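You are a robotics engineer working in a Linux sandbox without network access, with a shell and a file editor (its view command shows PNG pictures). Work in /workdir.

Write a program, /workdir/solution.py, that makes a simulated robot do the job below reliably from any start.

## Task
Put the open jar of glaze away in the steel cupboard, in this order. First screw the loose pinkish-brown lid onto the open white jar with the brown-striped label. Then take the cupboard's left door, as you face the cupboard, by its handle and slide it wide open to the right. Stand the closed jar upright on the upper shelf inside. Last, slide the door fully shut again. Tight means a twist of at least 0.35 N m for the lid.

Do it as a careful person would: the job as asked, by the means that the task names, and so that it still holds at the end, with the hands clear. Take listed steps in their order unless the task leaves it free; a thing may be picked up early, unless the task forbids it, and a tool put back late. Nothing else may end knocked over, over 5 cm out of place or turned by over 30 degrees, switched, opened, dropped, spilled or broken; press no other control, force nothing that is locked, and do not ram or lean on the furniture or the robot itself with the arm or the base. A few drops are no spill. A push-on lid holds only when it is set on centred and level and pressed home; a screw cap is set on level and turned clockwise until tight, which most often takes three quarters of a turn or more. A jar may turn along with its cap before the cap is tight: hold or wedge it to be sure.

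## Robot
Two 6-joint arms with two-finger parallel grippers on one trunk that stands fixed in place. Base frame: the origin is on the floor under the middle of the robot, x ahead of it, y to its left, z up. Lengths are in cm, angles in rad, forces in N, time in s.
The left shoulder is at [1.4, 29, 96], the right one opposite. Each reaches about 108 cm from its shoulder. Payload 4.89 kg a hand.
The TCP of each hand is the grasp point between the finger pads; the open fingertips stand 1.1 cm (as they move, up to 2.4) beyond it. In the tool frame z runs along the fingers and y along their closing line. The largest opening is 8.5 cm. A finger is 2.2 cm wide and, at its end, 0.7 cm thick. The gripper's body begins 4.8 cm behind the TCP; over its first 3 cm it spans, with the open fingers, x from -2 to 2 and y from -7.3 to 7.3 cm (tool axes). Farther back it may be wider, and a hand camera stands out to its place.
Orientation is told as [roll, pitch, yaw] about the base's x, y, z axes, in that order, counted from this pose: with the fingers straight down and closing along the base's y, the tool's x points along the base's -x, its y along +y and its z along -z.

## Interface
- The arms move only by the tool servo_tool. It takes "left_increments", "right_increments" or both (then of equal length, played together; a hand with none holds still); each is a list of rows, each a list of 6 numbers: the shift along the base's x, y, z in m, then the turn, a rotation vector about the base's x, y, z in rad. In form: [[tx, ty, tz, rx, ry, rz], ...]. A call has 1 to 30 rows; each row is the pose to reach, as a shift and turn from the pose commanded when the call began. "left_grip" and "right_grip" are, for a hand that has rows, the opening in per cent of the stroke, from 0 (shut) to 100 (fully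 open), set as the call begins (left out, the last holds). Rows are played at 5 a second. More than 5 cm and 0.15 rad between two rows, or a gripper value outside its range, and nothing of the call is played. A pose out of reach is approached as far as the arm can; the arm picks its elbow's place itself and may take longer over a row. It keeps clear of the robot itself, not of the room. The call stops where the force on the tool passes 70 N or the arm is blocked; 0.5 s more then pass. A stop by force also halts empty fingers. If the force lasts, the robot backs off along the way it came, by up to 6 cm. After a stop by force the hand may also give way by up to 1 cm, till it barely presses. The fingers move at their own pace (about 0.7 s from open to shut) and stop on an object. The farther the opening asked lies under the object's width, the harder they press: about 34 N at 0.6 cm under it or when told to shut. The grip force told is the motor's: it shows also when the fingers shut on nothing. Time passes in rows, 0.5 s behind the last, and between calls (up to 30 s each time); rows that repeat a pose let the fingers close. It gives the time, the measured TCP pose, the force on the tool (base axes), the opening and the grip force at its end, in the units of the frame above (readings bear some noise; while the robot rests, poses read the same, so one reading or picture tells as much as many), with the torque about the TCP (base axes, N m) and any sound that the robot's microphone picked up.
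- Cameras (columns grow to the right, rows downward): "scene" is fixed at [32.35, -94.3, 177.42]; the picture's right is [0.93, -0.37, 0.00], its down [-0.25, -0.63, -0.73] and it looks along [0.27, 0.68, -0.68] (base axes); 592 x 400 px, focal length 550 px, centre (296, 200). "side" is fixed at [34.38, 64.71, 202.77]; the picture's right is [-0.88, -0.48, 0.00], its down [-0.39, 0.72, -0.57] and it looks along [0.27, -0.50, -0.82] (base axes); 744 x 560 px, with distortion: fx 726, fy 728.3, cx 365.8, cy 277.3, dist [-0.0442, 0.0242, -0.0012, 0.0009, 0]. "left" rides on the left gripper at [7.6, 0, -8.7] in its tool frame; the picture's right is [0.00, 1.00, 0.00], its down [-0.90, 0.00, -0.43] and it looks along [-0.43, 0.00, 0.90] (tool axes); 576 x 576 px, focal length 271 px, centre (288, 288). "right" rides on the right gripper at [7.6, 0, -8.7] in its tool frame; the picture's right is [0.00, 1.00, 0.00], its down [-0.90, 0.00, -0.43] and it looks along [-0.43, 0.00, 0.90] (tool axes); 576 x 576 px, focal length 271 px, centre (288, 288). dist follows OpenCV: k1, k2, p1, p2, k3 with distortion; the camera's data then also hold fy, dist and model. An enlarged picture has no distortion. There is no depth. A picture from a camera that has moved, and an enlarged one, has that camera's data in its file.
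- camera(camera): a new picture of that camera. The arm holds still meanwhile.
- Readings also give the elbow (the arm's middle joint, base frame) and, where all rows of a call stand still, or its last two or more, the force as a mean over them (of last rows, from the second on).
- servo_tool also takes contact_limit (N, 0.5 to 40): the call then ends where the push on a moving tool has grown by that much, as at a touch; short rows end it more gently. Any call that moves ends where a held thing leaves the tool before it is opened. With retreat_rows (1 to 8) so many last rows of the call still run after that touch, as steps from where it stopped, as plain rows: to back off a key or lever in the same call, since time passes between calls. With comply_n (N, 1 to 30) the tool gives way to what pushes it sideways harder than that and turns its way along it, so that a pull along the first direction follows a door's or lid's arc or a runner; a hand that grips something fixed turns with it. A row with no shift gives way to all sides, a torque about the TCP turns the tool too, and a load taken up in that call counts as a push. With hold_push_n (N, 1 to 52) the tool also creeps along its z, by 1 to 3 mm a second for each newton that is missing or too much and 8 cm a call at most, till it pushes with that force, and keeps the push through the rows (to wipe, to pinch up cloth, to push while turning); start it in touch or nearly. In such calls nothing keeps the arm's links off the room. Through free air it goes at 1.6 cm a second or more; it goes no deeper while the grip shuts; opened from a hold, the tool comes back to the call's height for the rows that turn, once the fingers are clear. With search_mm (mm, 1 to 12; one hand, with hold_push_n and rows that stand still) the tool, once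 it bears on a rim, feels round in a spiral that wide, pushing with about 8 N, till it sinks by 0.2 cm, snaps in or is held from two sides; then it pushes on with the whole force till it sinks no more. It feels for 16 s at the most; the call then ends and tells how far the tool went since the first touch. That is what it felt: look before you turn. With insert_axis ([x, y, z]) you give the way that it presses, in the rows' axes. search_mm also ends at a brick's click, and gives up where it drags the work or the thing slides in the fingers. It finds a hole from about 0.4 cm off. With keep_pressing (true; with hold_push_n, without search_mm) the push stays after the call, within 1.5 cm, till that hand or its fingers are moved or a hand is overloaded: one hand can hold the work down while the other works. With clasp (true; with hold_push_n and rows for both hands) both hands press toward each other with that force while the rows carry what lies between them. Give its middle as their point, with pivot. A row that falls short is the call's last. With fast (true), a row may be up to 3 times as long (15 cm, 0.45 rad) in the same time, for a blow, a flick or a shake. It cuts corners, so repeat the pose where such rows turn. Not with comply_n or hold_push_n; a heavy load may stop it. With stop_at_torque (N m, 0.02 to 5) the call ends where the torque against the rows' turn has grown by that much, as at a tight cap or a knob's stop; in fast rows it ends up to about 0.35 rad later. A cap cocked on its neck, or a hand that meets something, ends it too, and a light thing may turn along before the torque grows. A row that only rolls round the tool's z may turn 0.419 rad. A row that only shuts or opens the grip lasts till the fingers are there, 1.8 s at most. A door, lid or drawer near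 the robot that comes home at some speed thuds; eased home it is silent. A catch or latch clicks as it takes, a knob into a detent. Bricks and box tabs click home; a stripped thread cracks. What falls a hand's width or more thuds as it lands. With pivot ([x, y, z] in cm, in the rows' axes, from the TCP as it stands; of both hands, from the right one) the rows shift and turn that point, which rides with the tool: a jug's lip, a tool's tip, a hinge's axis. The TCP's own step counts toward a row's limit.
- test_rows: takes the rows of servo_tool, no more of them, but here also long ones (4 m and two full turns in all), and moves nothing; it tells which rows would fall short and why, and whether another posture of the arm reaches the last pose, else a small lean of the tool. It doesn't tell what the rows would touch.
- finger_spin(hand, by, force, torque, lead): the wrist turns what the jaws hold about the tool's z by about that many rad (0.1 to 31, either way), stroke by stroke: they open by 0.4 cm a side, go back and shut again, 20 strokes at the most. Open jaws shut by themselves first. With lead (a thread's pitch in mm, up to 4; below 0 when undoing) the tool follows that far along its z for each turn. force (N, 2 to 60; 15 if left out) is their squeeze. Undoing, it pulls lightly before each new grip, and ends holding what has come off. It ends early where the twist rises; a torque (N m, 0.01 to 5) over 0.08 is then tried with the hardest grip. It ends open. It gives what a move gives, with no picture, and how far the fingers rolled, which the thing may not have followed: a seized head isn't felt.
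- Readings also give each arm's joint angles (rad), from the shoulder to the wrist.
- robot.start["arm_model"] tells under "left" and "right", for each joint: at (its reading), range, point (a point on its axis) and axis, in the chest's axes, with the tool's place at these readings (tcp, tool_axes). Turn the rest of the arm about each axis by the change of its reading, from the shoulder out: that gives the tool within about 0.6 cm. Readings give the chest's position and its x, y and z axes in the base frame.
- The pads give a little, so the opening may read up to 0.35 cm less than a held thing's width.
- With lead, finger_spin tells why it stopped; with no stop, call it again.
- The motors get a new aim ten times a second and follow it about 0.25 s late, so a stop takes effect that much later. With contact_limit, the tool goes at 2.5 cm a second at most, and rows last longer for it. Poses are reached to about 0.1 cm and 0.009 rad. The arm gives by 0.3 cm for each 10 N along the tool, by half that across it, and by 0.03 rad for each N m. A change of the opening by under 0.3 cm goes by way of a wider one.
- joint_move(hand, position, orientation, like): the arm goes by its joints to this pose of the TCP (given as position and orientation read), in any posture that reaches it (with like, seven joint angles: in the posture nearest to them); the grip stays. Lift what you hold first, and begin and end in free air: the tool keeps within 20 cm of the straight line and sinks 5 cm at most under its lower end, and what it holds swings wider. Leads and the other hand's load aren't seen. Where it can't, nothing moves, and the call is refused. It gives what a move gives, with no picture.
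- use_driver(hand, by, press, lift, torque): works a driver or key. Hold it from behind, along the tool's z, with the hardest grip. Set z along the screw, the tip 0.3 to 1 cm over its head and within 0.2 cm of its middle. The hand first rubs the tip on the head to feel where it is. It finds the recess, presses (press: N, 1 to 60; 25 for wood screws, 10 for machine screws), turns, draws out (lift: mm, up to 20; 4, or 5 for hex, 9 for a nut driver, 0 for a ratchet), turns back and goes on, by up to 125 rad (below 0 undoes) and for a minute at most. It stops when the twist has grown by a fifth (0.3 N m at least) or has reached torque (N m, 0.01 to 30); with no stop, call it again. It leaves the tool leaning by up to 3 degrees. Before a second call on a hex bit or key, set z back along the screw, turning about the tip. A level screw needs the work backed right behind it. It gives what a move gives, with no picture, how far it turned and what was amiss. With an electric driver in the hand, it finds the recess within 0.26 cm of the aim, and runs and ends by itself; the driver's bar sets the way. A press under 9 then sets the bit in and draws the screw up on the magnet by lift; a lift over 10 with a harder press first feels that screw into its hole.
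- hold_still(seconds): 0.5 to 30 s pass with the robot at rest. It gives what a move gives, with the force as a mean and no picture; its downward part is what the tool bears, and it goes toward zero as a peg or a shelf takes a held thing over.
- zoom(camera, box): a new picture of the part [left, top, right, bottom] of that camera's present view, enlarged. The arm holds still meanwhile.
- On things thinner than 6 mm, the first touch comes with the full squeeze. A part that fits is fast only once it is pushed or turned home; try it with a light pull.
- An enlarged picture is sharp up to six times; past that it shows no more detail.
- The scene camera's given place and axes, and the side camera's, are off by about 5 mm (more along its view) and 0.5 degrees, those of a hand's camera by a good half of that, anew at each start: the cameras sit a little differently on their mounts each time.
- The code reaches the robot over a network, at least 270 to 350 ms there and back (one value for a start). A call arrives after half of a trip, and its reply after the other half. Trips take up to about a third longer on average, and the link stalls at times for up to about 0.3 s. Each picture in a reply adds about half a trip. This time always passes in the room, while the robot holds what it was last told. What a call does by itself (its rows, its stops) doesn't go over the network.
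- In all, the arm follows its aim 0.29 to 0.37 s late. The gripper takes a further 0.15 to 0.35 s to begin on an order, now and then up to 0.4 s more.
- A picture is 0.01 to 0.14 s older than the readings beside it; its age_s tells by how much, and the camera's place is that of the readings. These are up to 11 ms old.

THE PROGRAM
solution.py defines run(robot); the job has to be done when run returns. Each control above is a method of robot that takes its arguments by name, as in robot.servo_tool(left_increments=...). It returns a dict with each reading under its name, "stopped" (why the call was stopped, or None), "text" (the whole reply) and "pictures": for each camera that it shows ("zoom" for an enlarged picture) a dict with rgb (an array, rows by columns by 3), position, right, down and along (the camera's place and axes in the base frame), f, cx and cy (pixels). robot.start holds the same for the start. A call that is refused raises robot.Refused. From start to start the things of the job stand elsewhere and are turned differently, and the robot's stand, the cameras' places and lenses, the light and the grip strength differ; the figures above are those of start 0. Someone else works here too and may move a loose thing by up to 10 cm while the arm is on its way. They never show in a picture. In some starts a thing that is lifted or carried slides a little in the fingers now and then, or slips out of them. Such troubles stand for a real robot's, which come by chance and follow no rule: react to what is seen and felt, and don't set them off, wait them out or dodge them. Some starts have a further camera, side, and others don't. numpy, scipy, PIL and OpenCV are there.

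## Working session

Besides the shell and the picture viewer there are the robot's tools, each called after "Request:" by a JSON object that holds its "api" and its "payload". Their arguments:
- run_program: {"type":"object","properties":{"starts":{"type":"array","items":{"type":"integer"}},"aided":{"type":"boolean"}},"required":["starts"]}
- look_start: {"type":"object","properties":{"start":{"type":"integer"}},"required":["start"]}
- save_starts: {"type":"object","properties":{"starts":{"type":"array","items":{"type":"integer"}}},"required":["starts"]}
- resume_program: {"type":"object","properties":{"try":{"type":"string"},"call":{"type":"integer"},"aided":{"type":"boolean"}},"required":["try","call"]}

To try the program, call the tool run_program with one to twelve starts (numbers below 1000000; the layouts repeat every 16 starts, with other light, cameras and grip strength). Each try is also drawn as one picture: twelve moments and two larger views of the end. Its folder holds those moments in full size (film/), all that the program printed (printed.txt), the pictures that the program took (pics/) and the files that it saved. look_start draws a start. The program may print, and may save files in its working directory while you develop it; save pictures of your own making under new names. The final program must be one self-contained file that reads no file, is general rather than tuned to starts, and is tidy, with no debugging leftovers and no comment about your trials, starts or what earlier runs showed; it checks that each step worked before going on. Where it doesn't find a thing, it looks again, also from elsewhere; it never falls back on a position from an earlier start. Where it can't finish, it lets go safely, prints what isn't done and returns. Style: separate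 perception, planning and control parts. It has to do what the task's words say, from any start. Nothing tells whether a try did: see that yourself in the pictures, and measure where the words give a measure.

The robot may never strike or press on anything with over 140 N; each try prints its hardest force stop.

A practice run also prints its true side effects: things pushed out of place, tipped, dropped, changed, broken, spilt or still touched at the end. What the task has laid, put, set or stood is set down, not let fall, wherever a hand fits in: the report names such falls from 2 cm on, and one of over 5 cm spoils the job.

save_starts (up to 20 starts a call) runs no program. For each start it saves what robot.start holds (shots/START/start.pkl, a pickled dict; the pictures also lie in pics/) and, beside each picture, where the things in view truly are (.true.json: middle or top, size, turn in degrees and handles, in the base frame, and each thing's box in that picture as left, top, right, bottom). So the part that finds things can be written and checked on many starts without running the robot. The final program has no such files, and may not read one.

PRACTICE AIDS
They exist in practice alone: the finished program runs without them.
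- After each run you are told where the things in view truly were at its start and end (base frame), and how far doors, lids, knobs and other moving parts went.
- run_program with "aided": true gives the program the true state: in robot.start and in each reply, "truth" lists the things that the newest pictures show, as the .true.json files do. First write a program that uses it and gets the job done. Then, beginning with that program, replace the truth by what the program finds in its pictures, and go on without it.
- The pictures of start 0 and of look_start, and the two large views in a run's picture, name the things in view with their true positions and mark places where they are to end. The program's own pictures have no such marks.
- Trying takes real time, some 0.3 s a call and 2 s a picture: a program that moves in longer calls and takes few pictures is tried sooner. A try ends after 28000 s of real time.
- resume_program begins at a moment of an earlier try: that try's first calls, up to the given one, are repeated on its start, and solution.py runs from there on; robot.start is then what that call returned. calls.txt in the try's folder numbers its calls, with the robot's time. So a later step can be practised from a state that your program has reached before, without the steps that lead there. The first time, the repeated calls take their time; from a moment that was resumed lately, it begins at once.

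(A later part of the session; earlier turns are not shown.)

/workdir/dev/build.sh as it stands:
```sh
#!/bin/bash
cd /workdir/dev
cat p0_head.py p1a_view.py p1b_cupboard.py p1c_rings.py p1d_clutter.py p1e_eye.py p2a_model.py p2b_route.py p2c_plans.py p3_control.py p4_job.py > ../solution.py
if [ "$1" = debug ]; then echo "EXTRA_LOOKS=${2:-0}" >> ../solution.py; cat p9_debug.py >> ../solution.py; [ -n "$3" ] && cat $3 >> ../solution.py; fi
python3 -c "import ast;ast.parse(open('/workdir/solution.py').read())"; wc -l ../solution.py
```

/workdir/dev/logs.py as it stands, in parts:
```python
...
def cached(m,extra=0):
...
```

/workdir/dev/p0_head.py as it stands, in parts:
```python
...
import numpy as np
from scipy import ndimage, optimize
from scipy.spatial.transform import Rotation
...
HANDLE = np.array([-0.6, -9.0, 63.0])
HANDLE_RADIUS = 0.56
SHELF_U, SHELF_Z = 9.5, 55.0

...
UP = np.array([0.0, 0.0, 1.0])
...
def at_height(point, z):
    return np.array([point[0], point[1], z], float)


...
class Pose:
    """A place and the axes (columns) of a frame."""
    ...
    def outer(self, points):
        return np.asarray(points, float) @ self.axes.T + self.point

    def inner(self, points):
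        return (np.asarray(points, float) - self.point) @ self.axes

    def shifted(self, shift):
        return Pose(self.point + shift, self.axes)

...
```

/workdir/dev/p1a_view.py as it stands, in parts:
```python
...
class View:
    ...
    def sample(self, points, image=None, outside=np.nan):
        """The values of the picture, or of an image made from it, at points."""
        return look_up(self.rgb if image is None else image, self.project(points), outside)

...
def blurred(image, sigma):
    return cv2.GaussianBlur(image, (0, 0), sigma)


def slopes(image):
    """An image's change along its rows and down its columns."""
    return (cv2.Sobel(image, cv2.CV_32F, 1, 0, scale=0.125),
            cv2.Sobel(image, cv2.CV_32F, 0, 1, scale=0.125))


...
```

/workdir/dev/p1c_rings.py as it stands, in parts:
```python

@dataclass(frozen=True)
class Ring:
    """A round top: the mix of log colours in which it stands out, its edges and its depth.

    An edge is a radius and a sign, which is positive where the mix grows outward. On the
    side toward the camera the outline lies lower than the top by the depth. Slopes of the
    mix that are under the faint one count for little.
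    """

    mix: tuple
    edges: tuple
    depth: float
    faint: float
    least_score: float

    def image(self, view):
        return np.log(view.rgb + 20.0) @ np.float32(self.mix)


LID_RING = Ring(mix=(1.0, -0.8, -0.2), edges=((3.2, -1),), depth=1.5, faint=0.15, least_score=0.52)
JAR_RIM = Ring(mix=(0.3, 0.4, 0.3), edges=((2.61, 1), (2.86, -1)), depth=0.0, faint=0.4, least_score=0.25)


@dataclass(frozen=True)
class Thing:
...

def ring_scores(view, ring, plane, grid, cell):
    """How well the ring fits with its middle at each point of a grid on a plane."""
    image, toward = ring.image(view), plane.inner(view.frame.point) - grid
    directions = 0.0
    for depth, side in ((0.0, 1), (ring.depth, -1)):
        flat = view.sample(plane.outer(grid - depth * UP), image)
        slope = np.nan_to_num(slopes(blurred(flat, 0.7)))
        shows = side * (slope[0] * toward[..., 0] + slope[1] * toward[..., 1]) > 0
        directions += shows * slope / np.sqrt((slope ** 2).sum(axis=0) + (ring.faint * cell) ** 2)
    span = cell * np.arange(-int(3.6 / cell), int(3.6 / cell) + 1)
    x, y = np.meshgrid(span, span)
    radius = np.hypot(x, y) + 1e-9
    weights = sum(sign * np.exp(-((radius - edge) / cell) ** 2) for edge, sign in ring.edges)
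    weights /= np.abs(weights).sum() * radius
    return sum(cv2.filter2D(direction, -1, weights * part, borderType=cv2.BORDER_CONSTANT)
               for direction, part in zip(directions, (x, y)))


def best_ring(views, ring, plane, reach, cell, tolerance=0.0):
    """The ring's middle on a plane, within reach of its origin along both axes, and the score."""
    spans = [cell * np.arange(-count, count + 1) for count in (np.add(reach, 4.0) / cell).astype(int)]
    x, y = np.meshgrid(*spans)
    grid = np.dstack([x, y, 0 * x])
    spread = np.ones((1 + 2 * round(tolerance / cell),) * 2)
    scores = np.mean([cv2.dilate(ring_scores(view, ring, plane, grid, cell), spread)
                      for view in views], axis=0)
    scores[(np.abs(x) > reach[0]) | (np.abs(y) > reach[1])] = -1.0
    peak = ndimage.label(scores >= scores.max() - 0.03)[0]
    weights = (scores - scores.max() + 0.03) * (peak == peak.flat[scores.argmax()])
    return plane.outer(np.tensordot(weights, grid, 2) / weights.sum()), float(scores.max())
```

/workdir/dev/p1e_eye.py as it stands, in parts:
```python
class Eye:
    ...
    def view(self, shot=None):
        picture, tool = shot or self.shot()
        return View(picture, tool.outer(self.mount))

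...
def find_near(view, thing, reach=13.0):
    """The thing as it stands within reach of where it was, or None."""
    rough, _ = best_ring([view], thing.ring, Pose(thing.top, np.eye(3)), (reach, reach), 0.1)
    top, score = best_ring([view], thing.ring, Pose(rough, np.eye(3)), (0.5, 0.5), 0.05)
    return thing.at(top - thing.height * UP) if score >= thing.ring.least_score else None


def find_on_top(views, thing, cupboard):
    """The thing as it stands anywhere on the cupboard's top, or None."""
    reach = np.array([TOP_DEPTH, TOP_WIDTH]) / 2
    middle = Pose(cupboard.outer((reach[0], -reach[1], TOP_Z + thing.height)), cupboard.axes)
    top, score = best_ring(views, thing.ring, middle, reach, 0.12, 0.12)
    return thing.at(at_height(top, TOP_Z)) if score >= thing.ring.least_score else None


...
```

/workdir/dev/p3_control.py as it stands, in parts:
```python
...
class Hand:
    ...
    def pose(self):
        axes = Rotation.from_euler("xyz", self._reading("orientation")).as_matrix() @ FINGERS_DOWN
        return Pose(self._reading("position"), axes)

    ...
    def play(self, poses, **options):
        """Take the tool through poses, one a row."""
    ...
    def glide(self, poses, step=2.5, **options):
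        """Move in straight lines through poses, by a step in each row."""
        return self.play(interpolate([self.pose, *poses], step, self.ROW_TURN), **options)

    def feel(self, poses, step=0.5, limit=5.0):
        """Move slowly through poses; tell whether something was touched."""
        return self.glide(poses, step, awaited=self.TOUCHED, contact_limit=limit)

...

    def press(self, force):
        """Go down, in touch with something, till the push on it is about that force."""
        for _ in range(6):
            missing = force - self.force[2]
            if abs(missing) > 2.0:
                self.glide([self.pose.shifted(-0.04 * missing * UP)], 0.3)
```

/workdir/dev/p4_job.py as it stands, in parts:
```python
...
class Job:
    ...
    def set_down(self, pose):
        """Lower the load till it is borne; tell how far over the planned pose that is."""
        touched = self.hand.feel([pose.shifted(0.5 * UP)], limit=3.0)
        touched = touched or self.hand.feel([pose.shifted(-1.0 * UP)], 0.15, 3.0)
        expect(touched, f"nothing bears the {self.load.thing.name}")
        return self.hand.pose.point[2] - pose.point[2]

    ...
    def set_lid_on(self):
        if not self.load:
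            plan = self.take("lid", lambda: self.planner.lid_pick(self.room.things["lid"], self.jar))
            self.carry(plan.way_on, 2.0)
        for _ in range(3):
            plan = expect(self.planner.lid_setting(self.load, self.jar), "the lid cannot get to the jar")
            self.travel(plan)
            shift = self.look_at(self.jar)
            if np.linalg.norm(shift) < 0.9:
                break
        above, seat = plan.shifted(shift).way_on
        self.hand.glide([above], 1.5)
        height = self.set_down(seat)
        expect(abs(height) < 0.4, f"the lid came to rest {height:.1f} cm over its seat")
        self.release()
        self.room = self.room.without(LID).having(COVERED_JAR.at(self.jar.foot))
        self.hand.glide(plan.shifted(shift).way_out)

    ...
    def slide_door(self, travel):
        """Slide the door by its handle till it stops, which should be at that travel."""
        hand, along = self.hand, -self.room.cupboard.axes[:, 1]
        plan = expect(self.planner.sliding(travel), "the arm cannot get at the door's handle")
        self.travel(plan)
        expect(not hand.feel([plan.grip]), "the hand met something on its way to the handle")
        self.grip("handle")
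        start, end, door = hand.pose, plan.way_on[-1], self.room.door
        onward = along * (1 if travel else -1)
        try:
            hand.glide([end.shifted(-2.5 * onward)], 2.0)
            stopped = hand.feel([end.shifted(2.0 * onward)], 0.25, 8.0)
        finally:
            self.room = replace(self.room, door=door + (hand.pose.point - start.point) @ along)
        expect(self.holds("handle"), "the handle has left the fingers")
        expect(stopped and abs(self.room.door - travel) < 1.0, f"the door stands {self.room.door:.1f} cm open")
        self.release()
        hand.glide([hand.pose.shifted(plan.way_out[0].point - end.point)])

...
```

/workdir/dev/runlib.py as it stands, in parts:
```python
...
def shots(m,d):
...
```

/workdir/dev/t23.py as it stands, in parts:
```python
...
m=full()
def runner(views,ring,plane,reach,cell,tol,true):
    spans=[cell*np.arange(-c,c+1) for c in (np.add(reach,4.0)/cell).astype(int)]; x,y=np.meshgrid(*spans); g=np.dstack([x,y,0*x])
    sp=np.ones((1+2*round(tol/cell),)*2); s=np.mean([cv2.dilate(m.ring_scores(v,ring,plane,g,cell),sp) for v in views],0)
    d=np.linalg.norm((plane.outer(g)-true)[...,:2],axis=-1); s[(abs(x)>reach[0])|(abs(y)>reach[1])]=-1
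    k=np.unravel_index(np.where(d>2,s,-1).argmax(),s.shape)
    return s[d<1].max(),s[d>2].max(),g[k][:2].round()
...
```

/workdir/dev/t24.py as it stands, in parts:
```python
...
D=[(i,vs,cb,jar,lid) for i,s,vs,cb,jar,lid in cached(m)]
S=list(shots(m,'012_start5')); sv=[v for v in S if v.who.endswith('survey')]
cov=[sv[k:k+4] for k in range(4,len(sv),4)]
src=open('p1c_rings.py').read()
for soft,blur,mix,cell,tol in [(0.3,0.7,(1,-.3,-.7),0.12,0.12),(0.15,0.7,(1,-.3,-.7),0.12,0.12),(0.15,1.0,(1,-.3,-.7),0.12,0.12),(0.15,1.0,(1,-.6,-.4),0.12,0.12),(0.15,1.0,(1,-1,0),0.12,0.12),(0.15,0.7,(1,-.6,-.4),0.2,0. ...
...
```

View /workdir/view/m.png

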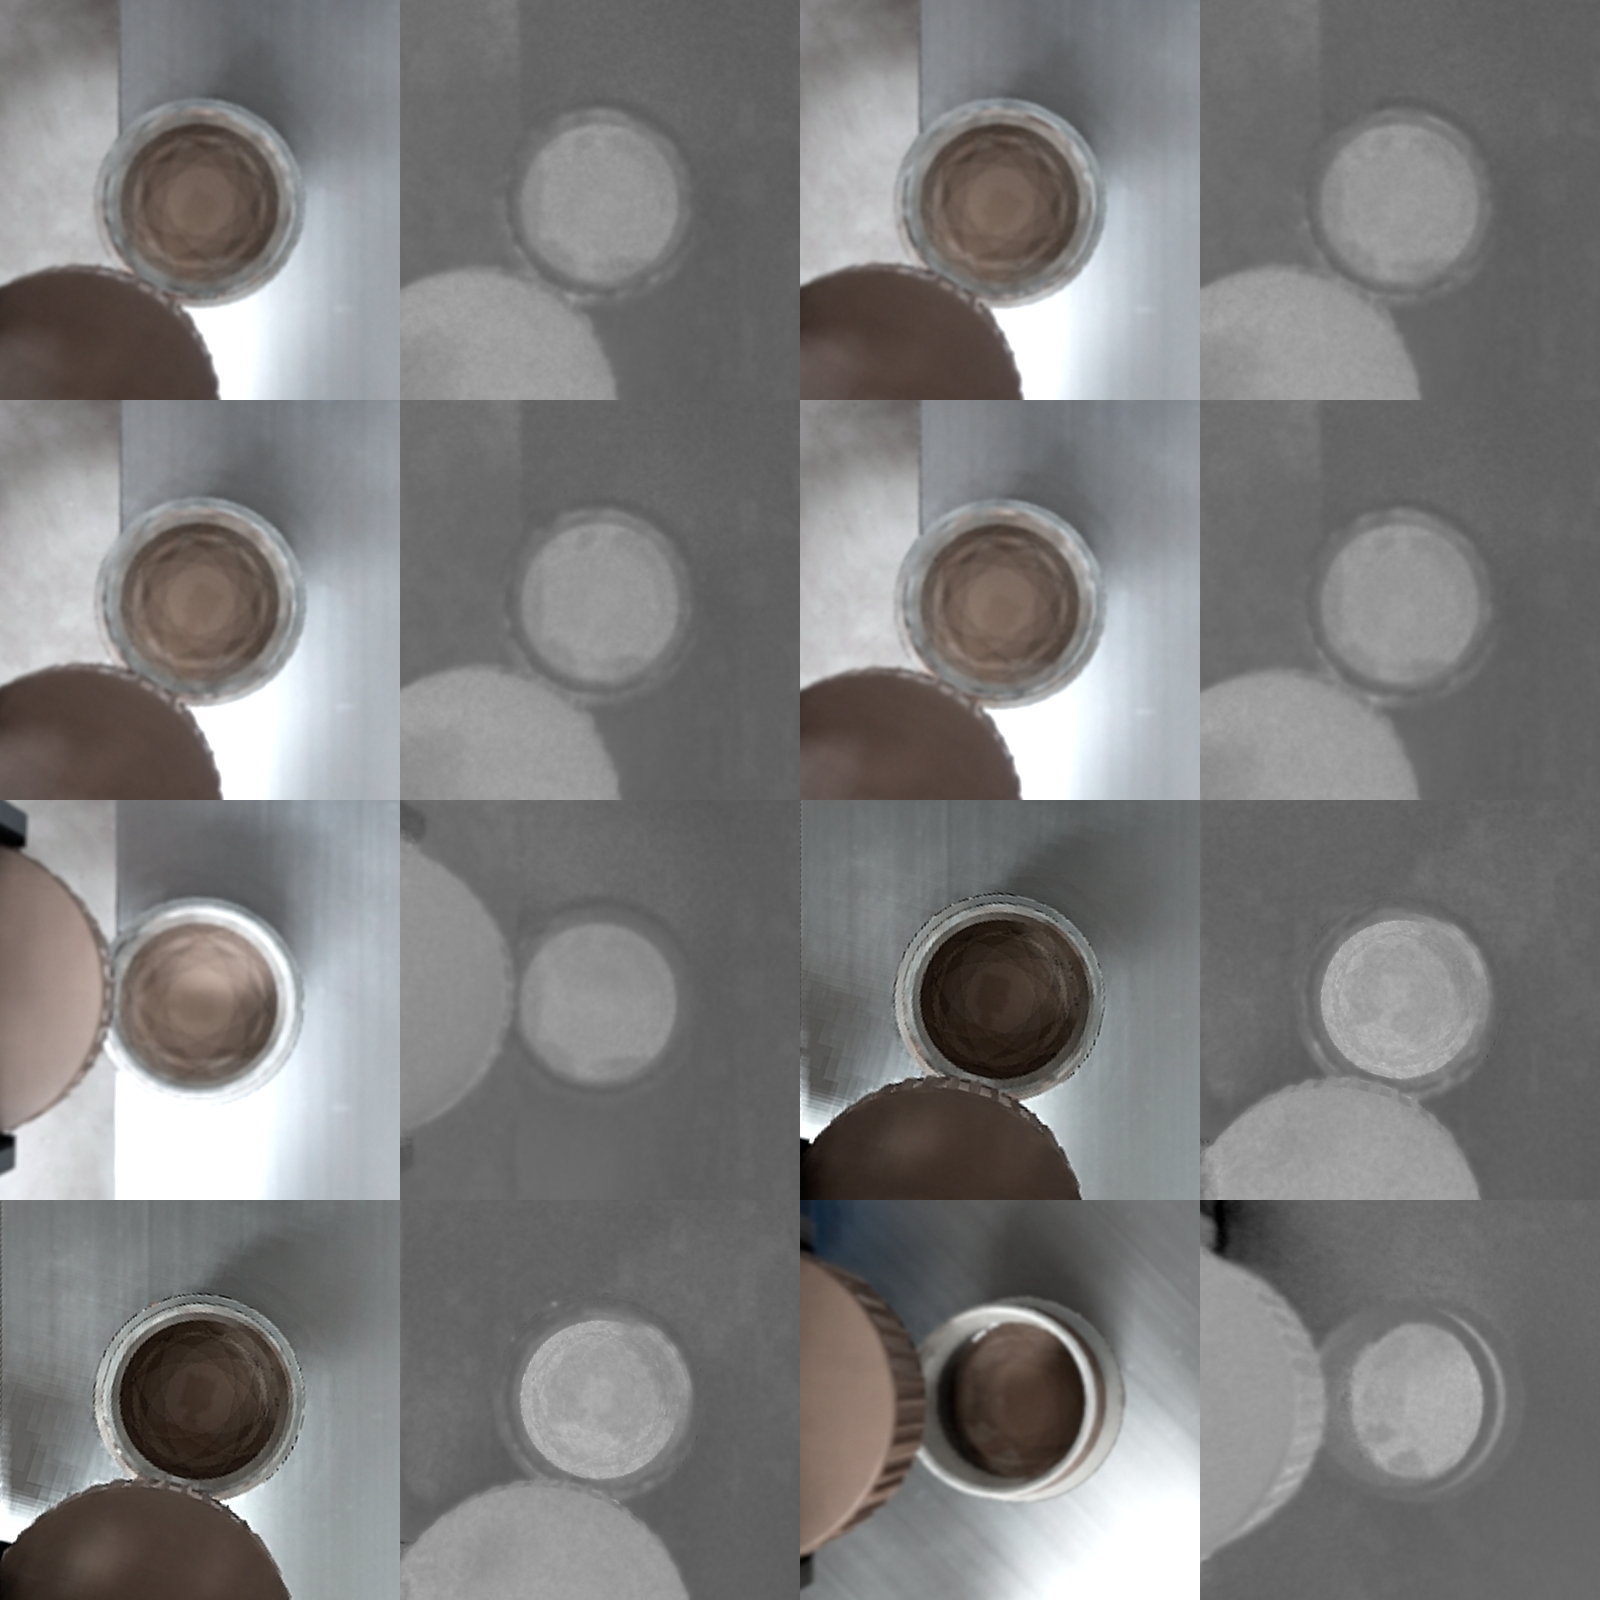

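```bash
cd /workdir/dev && cat > t26.py <<'E'
from t23 import *
V=[]
for d in ('013_start5','014_start5','015_start5','015_start0','015_start2'):
  for v in shots(m,d):
    if v.jar and 'look_at' in v.who and v.e['things'].get('jar',(0,))[0]==11.3 and ('set_lid_on/look_at' in v.who or 'move_jar' in v.who): V.append((d+' '+str(v.n),v,m.at_height(v.jar['centre'],101.3)))
for i,s,vs,cb,jar,lid in cached(m):
    for v in vs[4:]:
        if v.tag in('jar','side'): V.append((f'{i} {v.tag}',v,jar+11.3*m.UP))
if __name__=='__main__':
  rings=[m.JAR_RIM]+[m.Ring(mix,((2.61,1),),d,f,0.5) for mix,d,f in [((-0.7,1.2,0.5),1.6,0.4),((0.3,0.4,0.3),1.6,0.4),((-1,0.8,0.2),1.6,0.15)]]
  for name,v,top in V:
    c=v.frame.point-top; o=[]
    for r in rings:
        pl=m.Pose(top,np.eye(3)); a,b,k=runner([v],r,pl,(13,13),0.1,0,top); p,sc=m.best_ring([v],r,pl,(0.8,0.8),0.05); e=p-top; d=c[:2]/np.linalg.norm(c[:2])
        o.append(f'{a:.2f}/{b:.2f} {sc:.2f} {e[:2]@d:+.2f} {np.cross(d,e[:2]):+.2f}')
    print(f'{name:14s} {np.degrees(math.atan2(np.hypot(*c[:2]),c[2])):3.0f} {np.linalg.norm(c):3.0f}',' | '.join(o))
E
python3 t26.py 2>&1 | grep -v Warn
```

```text
  o.append(f'{a:.2f}/{b:.2f} {sc:.2f} {e[:2]@d:+.2f} {np.cross(d,e[:2]):+.2f}')
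013_start5 23    1  16 0.29/0.17 0.32 -0.12 +0.00 | 0.89/0.56 0.88 +0.01 -0.00 | 0.83/0.54 0.81 +0.03 -0.00 | 0.81/0.35 0.85 +0.02 -0.03
013_start5 34    1  17 0.27/0.19 0.31 +0.05 +0.05 | 0.86/0.53 0.82 +0.05 -0.00 | 0.79/0.53 0.76 +0.06 -0.01 | 0.79/0.37 0.83 +0.03 -0.03
013_start5 45    1  16 0.26/0.18 0.30 +0.03 +0.06 | 0.88/0.54 0.85 +0.02 -0.01 | 0.81/0.54 0.78 +0.02 -0.02 | 0.80/0.34 0.84 -0.00 -0.03
013_start5 56    2  17 0.30/0.18 0.34 -0.07 +0.05 | 0.89/0.54 0.88 +0.04 -0.01 | 0.83/0.54 0.81 +0.05 -0.02 | 0.81/0.33 0.86 +0.05 -0.03
014_start5 21    1  17 0.49/0.13 0.50 +0.05 +0.04 | 0.89/0.41 0.91 +0.05 +0.04 | 0.86/0.40 0.88 +0.05 +0.03 | 0.84/0.28 0.88 +0.05 +0.02
015_start5 26    1  17 0.41/0.15 0.46 +0.07 +0.03 | 0.84/0.42 0.85 +0.08 -0.00 | 0.80/0.41 0.82 +0.07 -0.02 | 0.81/0.28 0.85 +0.06 -0.01
015_start0 12   48  27 0.76/0.22 0.87 +0.07 +0.08 | 0.33/0.44 0.42 +0.10 +0.04 | 0.41/0.45 0.46 +0.11 +0.05 | 0.15/0.42 0.15 +0.19 +0.80
015_start0 14   56  15 0.82/0.19 0.90 +0.10 +0.03 | 0.26/0.45 0.35 +0.13 +0.01 | 0.33/0.45 0.40 +0.14 +0.01 | 0.12/0.35 0.14 +0.22 +0.72
015_start0 26   57  15 0.81/0.15 0.90 +0.11 -0.02 | 0.40/0.46 0.48 +0.19 -0.04 | 0.45/0.46 0.53 +0.18 -0.05 | 0.09/0.33 0.10 +0.28 -0.63
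015_start0 42    2  16 0.39/0.17 0.41 -0.04 -0.05 | 0.72/0.50 0.68 -0.01 +0.01 | 0.70/0.50 0.67 -0.01 +0.01 | 0.72/0.31 0.67 +0.00 -0.03
015_start0 55    1  16 0.35/0.20 0.38 +0.00 -0.00 | 0.74/0.48 0.70 -0.01 +0.03 | 0.75/0.49 0.69 -0.01 +0.04 | 0.70/0.30 0.69 +0.02 -0.00
015_start2 45   15  15 0.60/0.16 0.68 -0.05 -0.07 | 0.80/0.48 0.84 -0.08 -0.05 | 0.81/0.49 0.83 -0.08 -0.05 | 0.58/0.37 0.59 +0.57 -0.09
16 jar          23  17 0.57/0.20 0.66 -0.00 +0.08 | 0.66/0.53 0.75 +0.05 +0.03 | 0.67/0.50 0.77 +0.05 +0.03 | 0.56/0.49 0.48 +0.07 +0.00
16 jar          16  17 0.73/0.18 0.77 +0.03 -0.06 | 0.82/0.54 0.89 +0.04 -0.05 | 0.81/0.53 0.88 +0.04 -0.05 | 0.56/0.43 0.54 -0.03 -0.02
16 side         43  28 0.73/0.19 0.84 -0.04 +0.15 | 0.40/0.34 0.50 +0.02 +0.10 | 0.46/0.33 0.55 +0.03 +0.09 | 0.16/0.31 0.24 -0.13 +0.13
19 jar          36  17 0.73/0.18 0.81 -0.05 -0.03 | 0.42/0.58 0.49 +0.06 -0.06 | 0.43/0.57 0.48 +0.06 -0.05 | 0.27/0.41 0.38 -0.01 -0.10
19 jar          18  19 0.72/0.20 0.76 +0.01 -0.05 | 0.84/0.49 0.87 -0.04 -0.03 | 0.84/0.49 0.86 -0.04 -0.04 | 0.52/0.37 0.50 -0.11 -0.02
19 side         42  29 0.66/0.21 0.82 +0.00 +0.14 | 0.40/0.35 0.54 +0.06 +0.10 | 0.46/0.33 0.58 +0.07 +0.10 | 0.16/0.36 0.17 -0.55 +0.78
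20 jar          18  18 0.45/0.15 0.50 -0.08 +0.05 | 0.79/0.44 0.77 -0.03 -0.01 | 0.81/0.41 0.80 -0.02 +0.01 | 0.51/0.34 0.51 +0.69 -0.08
20 jar          18  18 0.70/0.16 0.83 -0.02 -0.05 | 0.77/0.49 0.79 -0.07 -0.04 | 0.77/0.49 0.78 -0.07 -0.03 | 0.52/0.25 0.52 -0.11 +0.01
20 side         43  29 0.75/0.16 0.89 +0.10 +0.05 | 0.40/0.38 0.52 +0.16 +0.02 | 0.46/0.37 0.57 +0.17 +0.02 | 0.16/0.47 0.22 -0.06 +0.02
27 jar          19  18 0.70/0.16 0.80 +0.00 +0.05 | 0.81/0.49 0.88 -0.09 +0.02 | 0.80/0.46 0.88 -0.08 +0.01 | 0.61/0.51 0.63 -0.04 -0.04
27 jar          18  18 0.73/0.17 0.87 +0.02 -0.06 | 0.79/0.60 0.81 -0.06 -0.01 | 0.78/0.53 0.81 -0.06 -0.01 | 0.56/0.52 0.57 -0.11 +0.01
27 side         42  29 0.66/0.19 0.77 +0.01 +0.01 | 0.43/0.39 0.51 -0.03 -0.05 | 0.47/0.39 0.57 -0.02 -0.04 | 0.15/0.33 0.16 -0.10 -0.02
28 jar          31  17 0.66/0.19 0.78 -0.07 +0.09 | 0.56/0.50 0.64 +0.00 +0.02 | 0.55/0.49 0.64 +0.00 +0.02 | 0.44/0.30 0.51 -0.01 +0.02
28 jar          16  18 0.74/0.14 0.83 +0.05 -0.03 | 0.89/0.49 0.95 -0.02 -0.01 | 0.88/0.47 0.95 -0.01 -0.02 | 0.61/0.26 0.62 -0.07 -0.01
28 side         43  29 0.77/0.16 0.85 +0.08 +0.10 | 0.33/0.47 0.45 +0.02 +0.03 | 0.36/0.47 0.48 +0.05 +0.02 | 0.19/0.32 0.26 -0.11 -0.00
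29 jar          19  18 0.52/0.15 0.55 -0.03 +0.05 | 0.87/0.47 0.88 -0.04 +0.01 | 0.86/0.42 0.88 -0.02 +0.01 | 0.55/0.41 0.56 -0.12 -0.05
29 jar          19  18 0.76/0.20 0.85 -0.02 +0.01 | 0.75/0.64 0.72 -0.06 +0.04 | 0.74/0.58 0.71 -0.04 +0.04 | 0.54/0.51 0.54 -0.09 +0.10
29 side         42  29 0.73/0.19 0.86 +0.10 -0.08 | 0.44/0.39 0.59 +0.09 -0.12 | 0.49/0.37 0.64 +0.11 -0.12 | 0.14/0.53 0.14 +0.33 -0.70
33 jar          17  17 0.53/0.13 0.62 -0.00 +0.05 | 0.83/0.49 0.83 +0.07 +0.02 | 0.83/0.47 0.82 +0.07 +0.02 | 0.53/0.47 0.52 -0.01 -0.04
33 jar          17  17 0.72/0.17 0.81 +0.07 -0.06 | 0.80/0.76 0.82 +0.02 -0.03 | 0.78/0.72 0.82 +0.04 -0.03 | 0.57/0.44 0.58 -0.04 -0.01
33 side         43  28 0.67/0.18 0.80 -0.05 +0.10 | 0.44/0.34 0.57 -0.02 +0.07 | 0.49/0.34 0.62 -0.00 +0.07 | 0.15/0.50 0.18 -0.17 -0.03
34 jar          19  17 0.78/0.21 0.84 -0.02 -0.02 | 0.83/0.52 0.84 -0.07 -0.06 | 0.83/0.50 0.83 -0.06 -0.06 | 0.52/0.36 0.49 +0.72 -0.16
34 jar          18  17 0.76/0.13 0.87 -0.03 -0.06 | 0.81/0.43 0.77 -0.09 -0.02 | 0.80/0.42 0.76 -0.08 -0.02 | 0.56/0.36 0.53 -0.12 +0.02
34 side         42  28 0.78/0.24 0.89 +0.10 +0.03 | 0.43/0.38 0.55 +0.12 +0.02 | 0.46/0.41 0.59 +0.13 +0.01 | 0.16/0.34 0.16 +0.10 -0.68
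38 jar          20  17 0.52/0.15 0.51 +0.06 +0.10 | 0.76/0.42 0.79 +0.10 +0.03 | 0.76/0.42 0.82 +0.10 +0.04 | 0.55/0.29 0.54 +0.80 +0.08
38 jar          20  17 0.76/0.19 0.83 +0.05 -0.02 | 0.75/0.50 0.74 -0.01 -0.00 | 0.74/0.50 0.73 -0.00 -0.01 | 0.54/0.29 0.52 +0.82 +0.06
38 side         41  28 0.73/0.21 0.85 +0.00 +0.00 | 0.39/0.44 0.52 +0.03 -0.05 | 0.43/0.42 0.57 +0.03 -0.05 | 0.17/0.30 0.23 -0.14 -0.07
46 jar          22  18 0.61/0.20 0.68 -0.00 +0.05 | 0.67/0.46 0.71 +0.04 +0.00 | 0.67/0.45 0.72 +0.05 +0.01 | 0.51/0.33 0.48 +0.80 -0.16
46 jar          19  18 0.72/0.18 0.79 -0.02 -0.05 | 0.73/0.39 0.72 -0.06 +0.01 | 0.70/0.43 0.70 -0.04 +0.01 | 0.52/0.31 0.50 -0.13 +0.06
46 side         42  29 0.77/0.24 0.87 +0.05 +0.07 | 0.39/0.43 0.56 +0.04 +0.04 | 0.44/0.41 0.59 +0.06 +0.03 | 0.17/0.37 0.20 -0.14 -0.00
47 jar          18  18 0.67/0.15 0.74 +0.08 +0.05 | 0.76/0.35 0.75 +0.04 +0.02 | 0.74/0.38 0.76 +0.08 +0.02 | 0.52/0.39 0.53 +0.80 -0.11
47 jar          18  17 0.73/0.16 0.87 +0.06 -0.09 | 0.78/0.53 0.83 -0.00 -0.07 | 0.77/0.52 0.83 +0.00 -0.06 | 0.55/0.29 0.57 -0.02 -0.03
47 side         43  28 0.64/0.29 0.70 -0.13 +0.19 | 0.40/0.35 0.54 -0.15 +0.11 | 0.43/0.34 0.57 -0.13 +0.12 | 0.22/0.37 0.28 -0.29 +0.11
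56 jar          22  17 0.52/0.13 0.57 -0.08 +0.05 | 0.73/0.43 0.79 -0.00 +0.00 | 0.72/0.44 0.81 -0.00 +0.01 | 0.62/0.38 0.66 +0.80 +0.06
56 jar          19  17 0.75/0.16 0.85 -0.01 -0.02 | 0.72/0.50 0.80 -0.09 +0.01 | 0.73/0.49 0.79 -0.08 +0.01 | 0.55/0.27 0.57 +0.73 -0.02
56 side         42  28 0.71/0.19 0.79 +0.08 +0.08 | 0.36/0.35 0.43 +0.02 +0.00 | 0.40/0.33 0.50 +0.03 +0.01 | 0.16/0.47 0.22 -0.12 +0.00
```

```bash
cd /workdir/dev && python3 - <<'E'
s=open('p1c_rings.py').read()
old=s[s.index('@dataclass(frozen=True)\nclass Ring'):s.index('@dataclass(frozen=True)\nclass Thing')]
new='''@dataclass(frozen=True)
class Ring:
    """A round top: the mix of log colours in which it stands out, and its edges.

    An edge is a radius, a weight that is positive where the mix grows outward, and a depth:
    where its wall faces the camera, the edge shows that far under the top. Slopes of the mix
    that are under the faint one count for little.
    """

    mix: tuple
    edges: tuple
    faint: float
    least_score: float

    def image(self, view):
        return np.log(view.rgb + 20.0) @ np.float32(self.mix)


LID_RING = Ring((1.0, -0.8, -0.2), ((3.2, -1.0, 1.5),), faint=0.15, least_score=0.52)
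JAR_MOUTH = Ring((0.3, 0.4, 0.3), ((2.61, 0.25, 0.0), (2.61, 0.35, 1.6), (2.86, -0.4, 0.0)),
                 faint=0.4, least_score=0.38)


'''
s=s.replace(old,new).replace('JAR_RIM','JAR_MOUTH')
old=s[s.index('def ring_scores'):s.index('def best_ring')]
new='''def ring_scores(view, ring, plane, grid, cell):
    """How well the ring fits with its middle at each point of a grid on a plane."""
    image, toward = ring.image(view), plane.inner(view.frame.point) - grid

    def directions(depth, side):
        """The way in which the mix grows, where that is toward the camera (1) or away (-1)."""
        flat = view.sample(plane.outer(grid - depth * UP), image)
        slope = np.nan_to_num(slopes(blurred(flat, 0.7)))
        shows = side * (slope[0] * toward[..., 0] + slope[1] * toward[..., 1]) > 0
        return shows * slope / np.sqrt((slope ** 2).sum(axis=0) + (ring.faint * cell) ** 2)

    span = cell * np.arange(-int(3.6 / cell), int(3.6 / cell) + 1)
    offsets = np.meshgrid(span, span)
    radius = np.hypot(*offsets) + 1e-9
    scores, on_top = 0.0, directions(0.0, 1)
    for edge, weight, depth in ring.edges:
        band = np.exp(-((radius - edge) / cell) ** 2)
        for part, offset in zip(on_top + directions(depth, -1), offsets):
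            kernel = weight * band / band.sum() * offset / radius
            scores += cv2.filter2D(part, -1, kernel, borderType=cv2.BORDER_CONSTANT)
    return scores


'''
s=s.replace(old,new); open('p1c_rings.py','w').write(s)
s=open('p4_job.py').read().replace('JAR_RIM','JAR_MOUTH'); open('p4_job.py','w').write(s)
E
cat > t27.py <<'E'
from t26 import *
import time
D=[(i,vs,cb,jar,lid) for i,s,vs,cb,jar,lid in cached(m)]
S=list(shots(m,'012_start5')); sv=[v for v in S if v.who.endswith('survey')]
cov=[sv[k:k+4] for k in range(4,len(sv),4)]; cb5=m.Pose(*S[-1].e['cup'])
for w in [(0.25,0.35,0.4),(0.25,0.5,0.25),(0.33,0.33,0.33),(0.1,0.45,0.45),(0.0,0.55,0.45)]:
    r=replace(m.JAR_MOUTH,edges=((2.61,w[0],0),(2.61,w[1],1.6),(2.86,-w[2],0))); A=[]
    for name,v,top in V:
        pl=m.Pose(top,np.eye(3)); a,b,k=runner([v],r,pl,(13,13),0.1,0,top); p,sc=m.best_ring([v],r,pl,(0.8,0.8),0.05)
        far=m.best_ring([v],r,m.Pose(top+[*k,0],np.eye(3)),(0.6,0.6),0.05)[1]
        A.append((a,b,a-b,sc,far,np.linalg.norm(p-top)))
    A=np.array(A); B=[]; t=time.time()
    for i,vs,cb,jar,lid in D:
        B.append(runner(vs[:4],r,m.Pose(cb.outer((30,-60,101.3)),cb.axes),(30,60),0.12,0.12,jar)[:2])
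    B=np.array(B); t=(time.time()-t)/len(D)
    cv=[round(m.best_ring(vs,r,m.Pose(cb5.outer((30,-60,101.3)),cb5.axes),(30,60),0.12,0.12)[1],2) for vs in cov]
    print(w,'near min',A[:,0].min().round(2),'run max',A[:,1].max().round(2),'gap',A[:,2].min().round(2),'fine min',A[:,3].min().round(2),'fine runner',A[:,4].max().round(2),'err',A[:,5].mean().round(3),A[:,5].max().round(2),'| survey',B[:,0].min().round(2),B[:,1].max().round(2),'covered',cv,round(t,1))
E
python3 t27.py 2>&1 | grep -v Warn
```

```text
(0.25, 0.35, 0.4) near min 0.37 run max 0.26 gap 0.18 fine min 0.44 fine runner 0.3 err 0.075 0.22 | survey 0.28 0.15 covered [0.12, 0.12, 0.13, 0.11] 1.2
(0.25, 0.5, 0.25) near min 0.5 run max 0.4 gap 0.19 fine min 0.52 fine runner 0.45 err 0.071 0.21 | survey 0.26 0.24 covered [0.23, 0.23, 0.23, 0.21] 1.1
(0.33, 0.33, 0.33) near min 0.4 run max 0.3 gap 0.17 fine min 0.45 fine runner 0.34 err 0.074 0.22 | survey 0.3 0.17 covered [0.16, 0.16, 0.17, 0.15] 1.2
(0.1, 0.45, 0.45) near min 0.32 run max 0.26 gap 0.16 fine min 0.44 fine runner 0.32 err 0.075 0.22 | survey 0.24 0.16 covered [0.15, 0.11, 0.13, 0.14] 1.2
(0.0, 0.55, 0.45) near min 0.31 run max 0.29 gap 0.12 fine min 0.44 fine runner 0.32 err 0.075 0.22 | survey 0.21 0.19 covered [0.19, 0.14, 0.15, 0.17] 1.2
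```

```bash
cd /workdir/dev && python3 - <<'E'
def sub(fn,pairs):
    s=open(fn).read()
    for a,b in pairs:
        assert s.count(a)==1,(fn,a,s.count(a)); s=s.replace(a,b)
    open(fn,'w').write(s)
open('ed.py','w').write('''def sub(fn,pairs):
    s=open(fn).read()
    for a,b in pairs:
        assert s.count(a)==1,(fn,a,s.count(a)); s=s.replace(a,b)
    open(fn,'w').write(s)
''')
sub('p0_head.py',[('SHELF_U, SHELF_Z = 9.5, 55.0','SHELF_U, SHELF_Z = 9.5, 54.5'),('HANDLE_RADIUS = 0.56\n',''),('ndimage, optimize','ndimage')])
sub('p1c_rings.py',[('''    that are under the faint one count for little.
''','''    that are under the faint one count for little. A ring that is there scores at least so
    much from near and from far.
'''),('''    least_score: float
''','''    near_score: float
    far_score: float
'''),('''LID_RING = Ring((1.0, -0.8, -0.2), ((3.2, -1.0, 1.5),), faint=0.15, least_score=0.52)
JAR_MOUTH = Ring((0.3, 0.4, 0.3), ((2.61, 0.25, 0.0), (2.61, 0.35, 1.6), (2.86, -0.4, 0.0)),
                 faint=0.4, least_score=0.38)
''','''LID_RING = Ring(mix=(1.0, -0.8, -0.2), edges=((3.2, -1.0, 1.5),),
                faint=0.15, near_score=0.52, far_score=0.52)
JAR_MOUTH = Ring(mix=(0.3, 0.4, 0.3), edges=((2.61, 0.3, 0.0), (2.61, 0.33, 1.6), (2.86, -0.37, 0.0)),
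                 faint=0.4, near_score=0.37, far_score=0.22)
''')])
sub('p1e_eye.py',[('top - thing.height * UP) if score >= thing.ring.least_score','top - thing.height * UP) if score >= thing.ring.near_score'),('TOP_Z)) if score >= thing.ring.least_score','TOP_Z)) if score >= thing.ring.far_score')])
sub('p3_control.py',[('''    def press(self, force):''','''    def search_down(self):
        """Feel round on a rim, pushing lightly, till what is held sinks home."""
        self.play([self.pose] * 4, hold_push_n=8.0, search_mm=6.0, insert_axis=[0, 0, -1])

    def press(self, force):''')])
sub('p4_job.py',[('''        height = self.set_down(seat)
''','''        if self.set_down(seat) > 0.35:
            self.hand.search_down()
        height = self.hand.pose.point[2] - seat.point[2]
'''),('pose.shifted(-1.0 * UP)], 0.15','pose.shifted(-2.0 * UP)], 0.15'),
('''            hand.glide([end.shifted(-2.5 * onward)], 2.0)
            stopped = hand.feel([end.shifted(2.0 * onward)], 0.25, 8.0)''','''            hand.glide([end.shifted(-1.5 * onward)], 2.0)
            stopped = hand.feel([end.shifted(2.0 * onward)], 0.1, 8.0)''')])
E
./build.sh debug 1
```

```text
1413 ../solution.py
```

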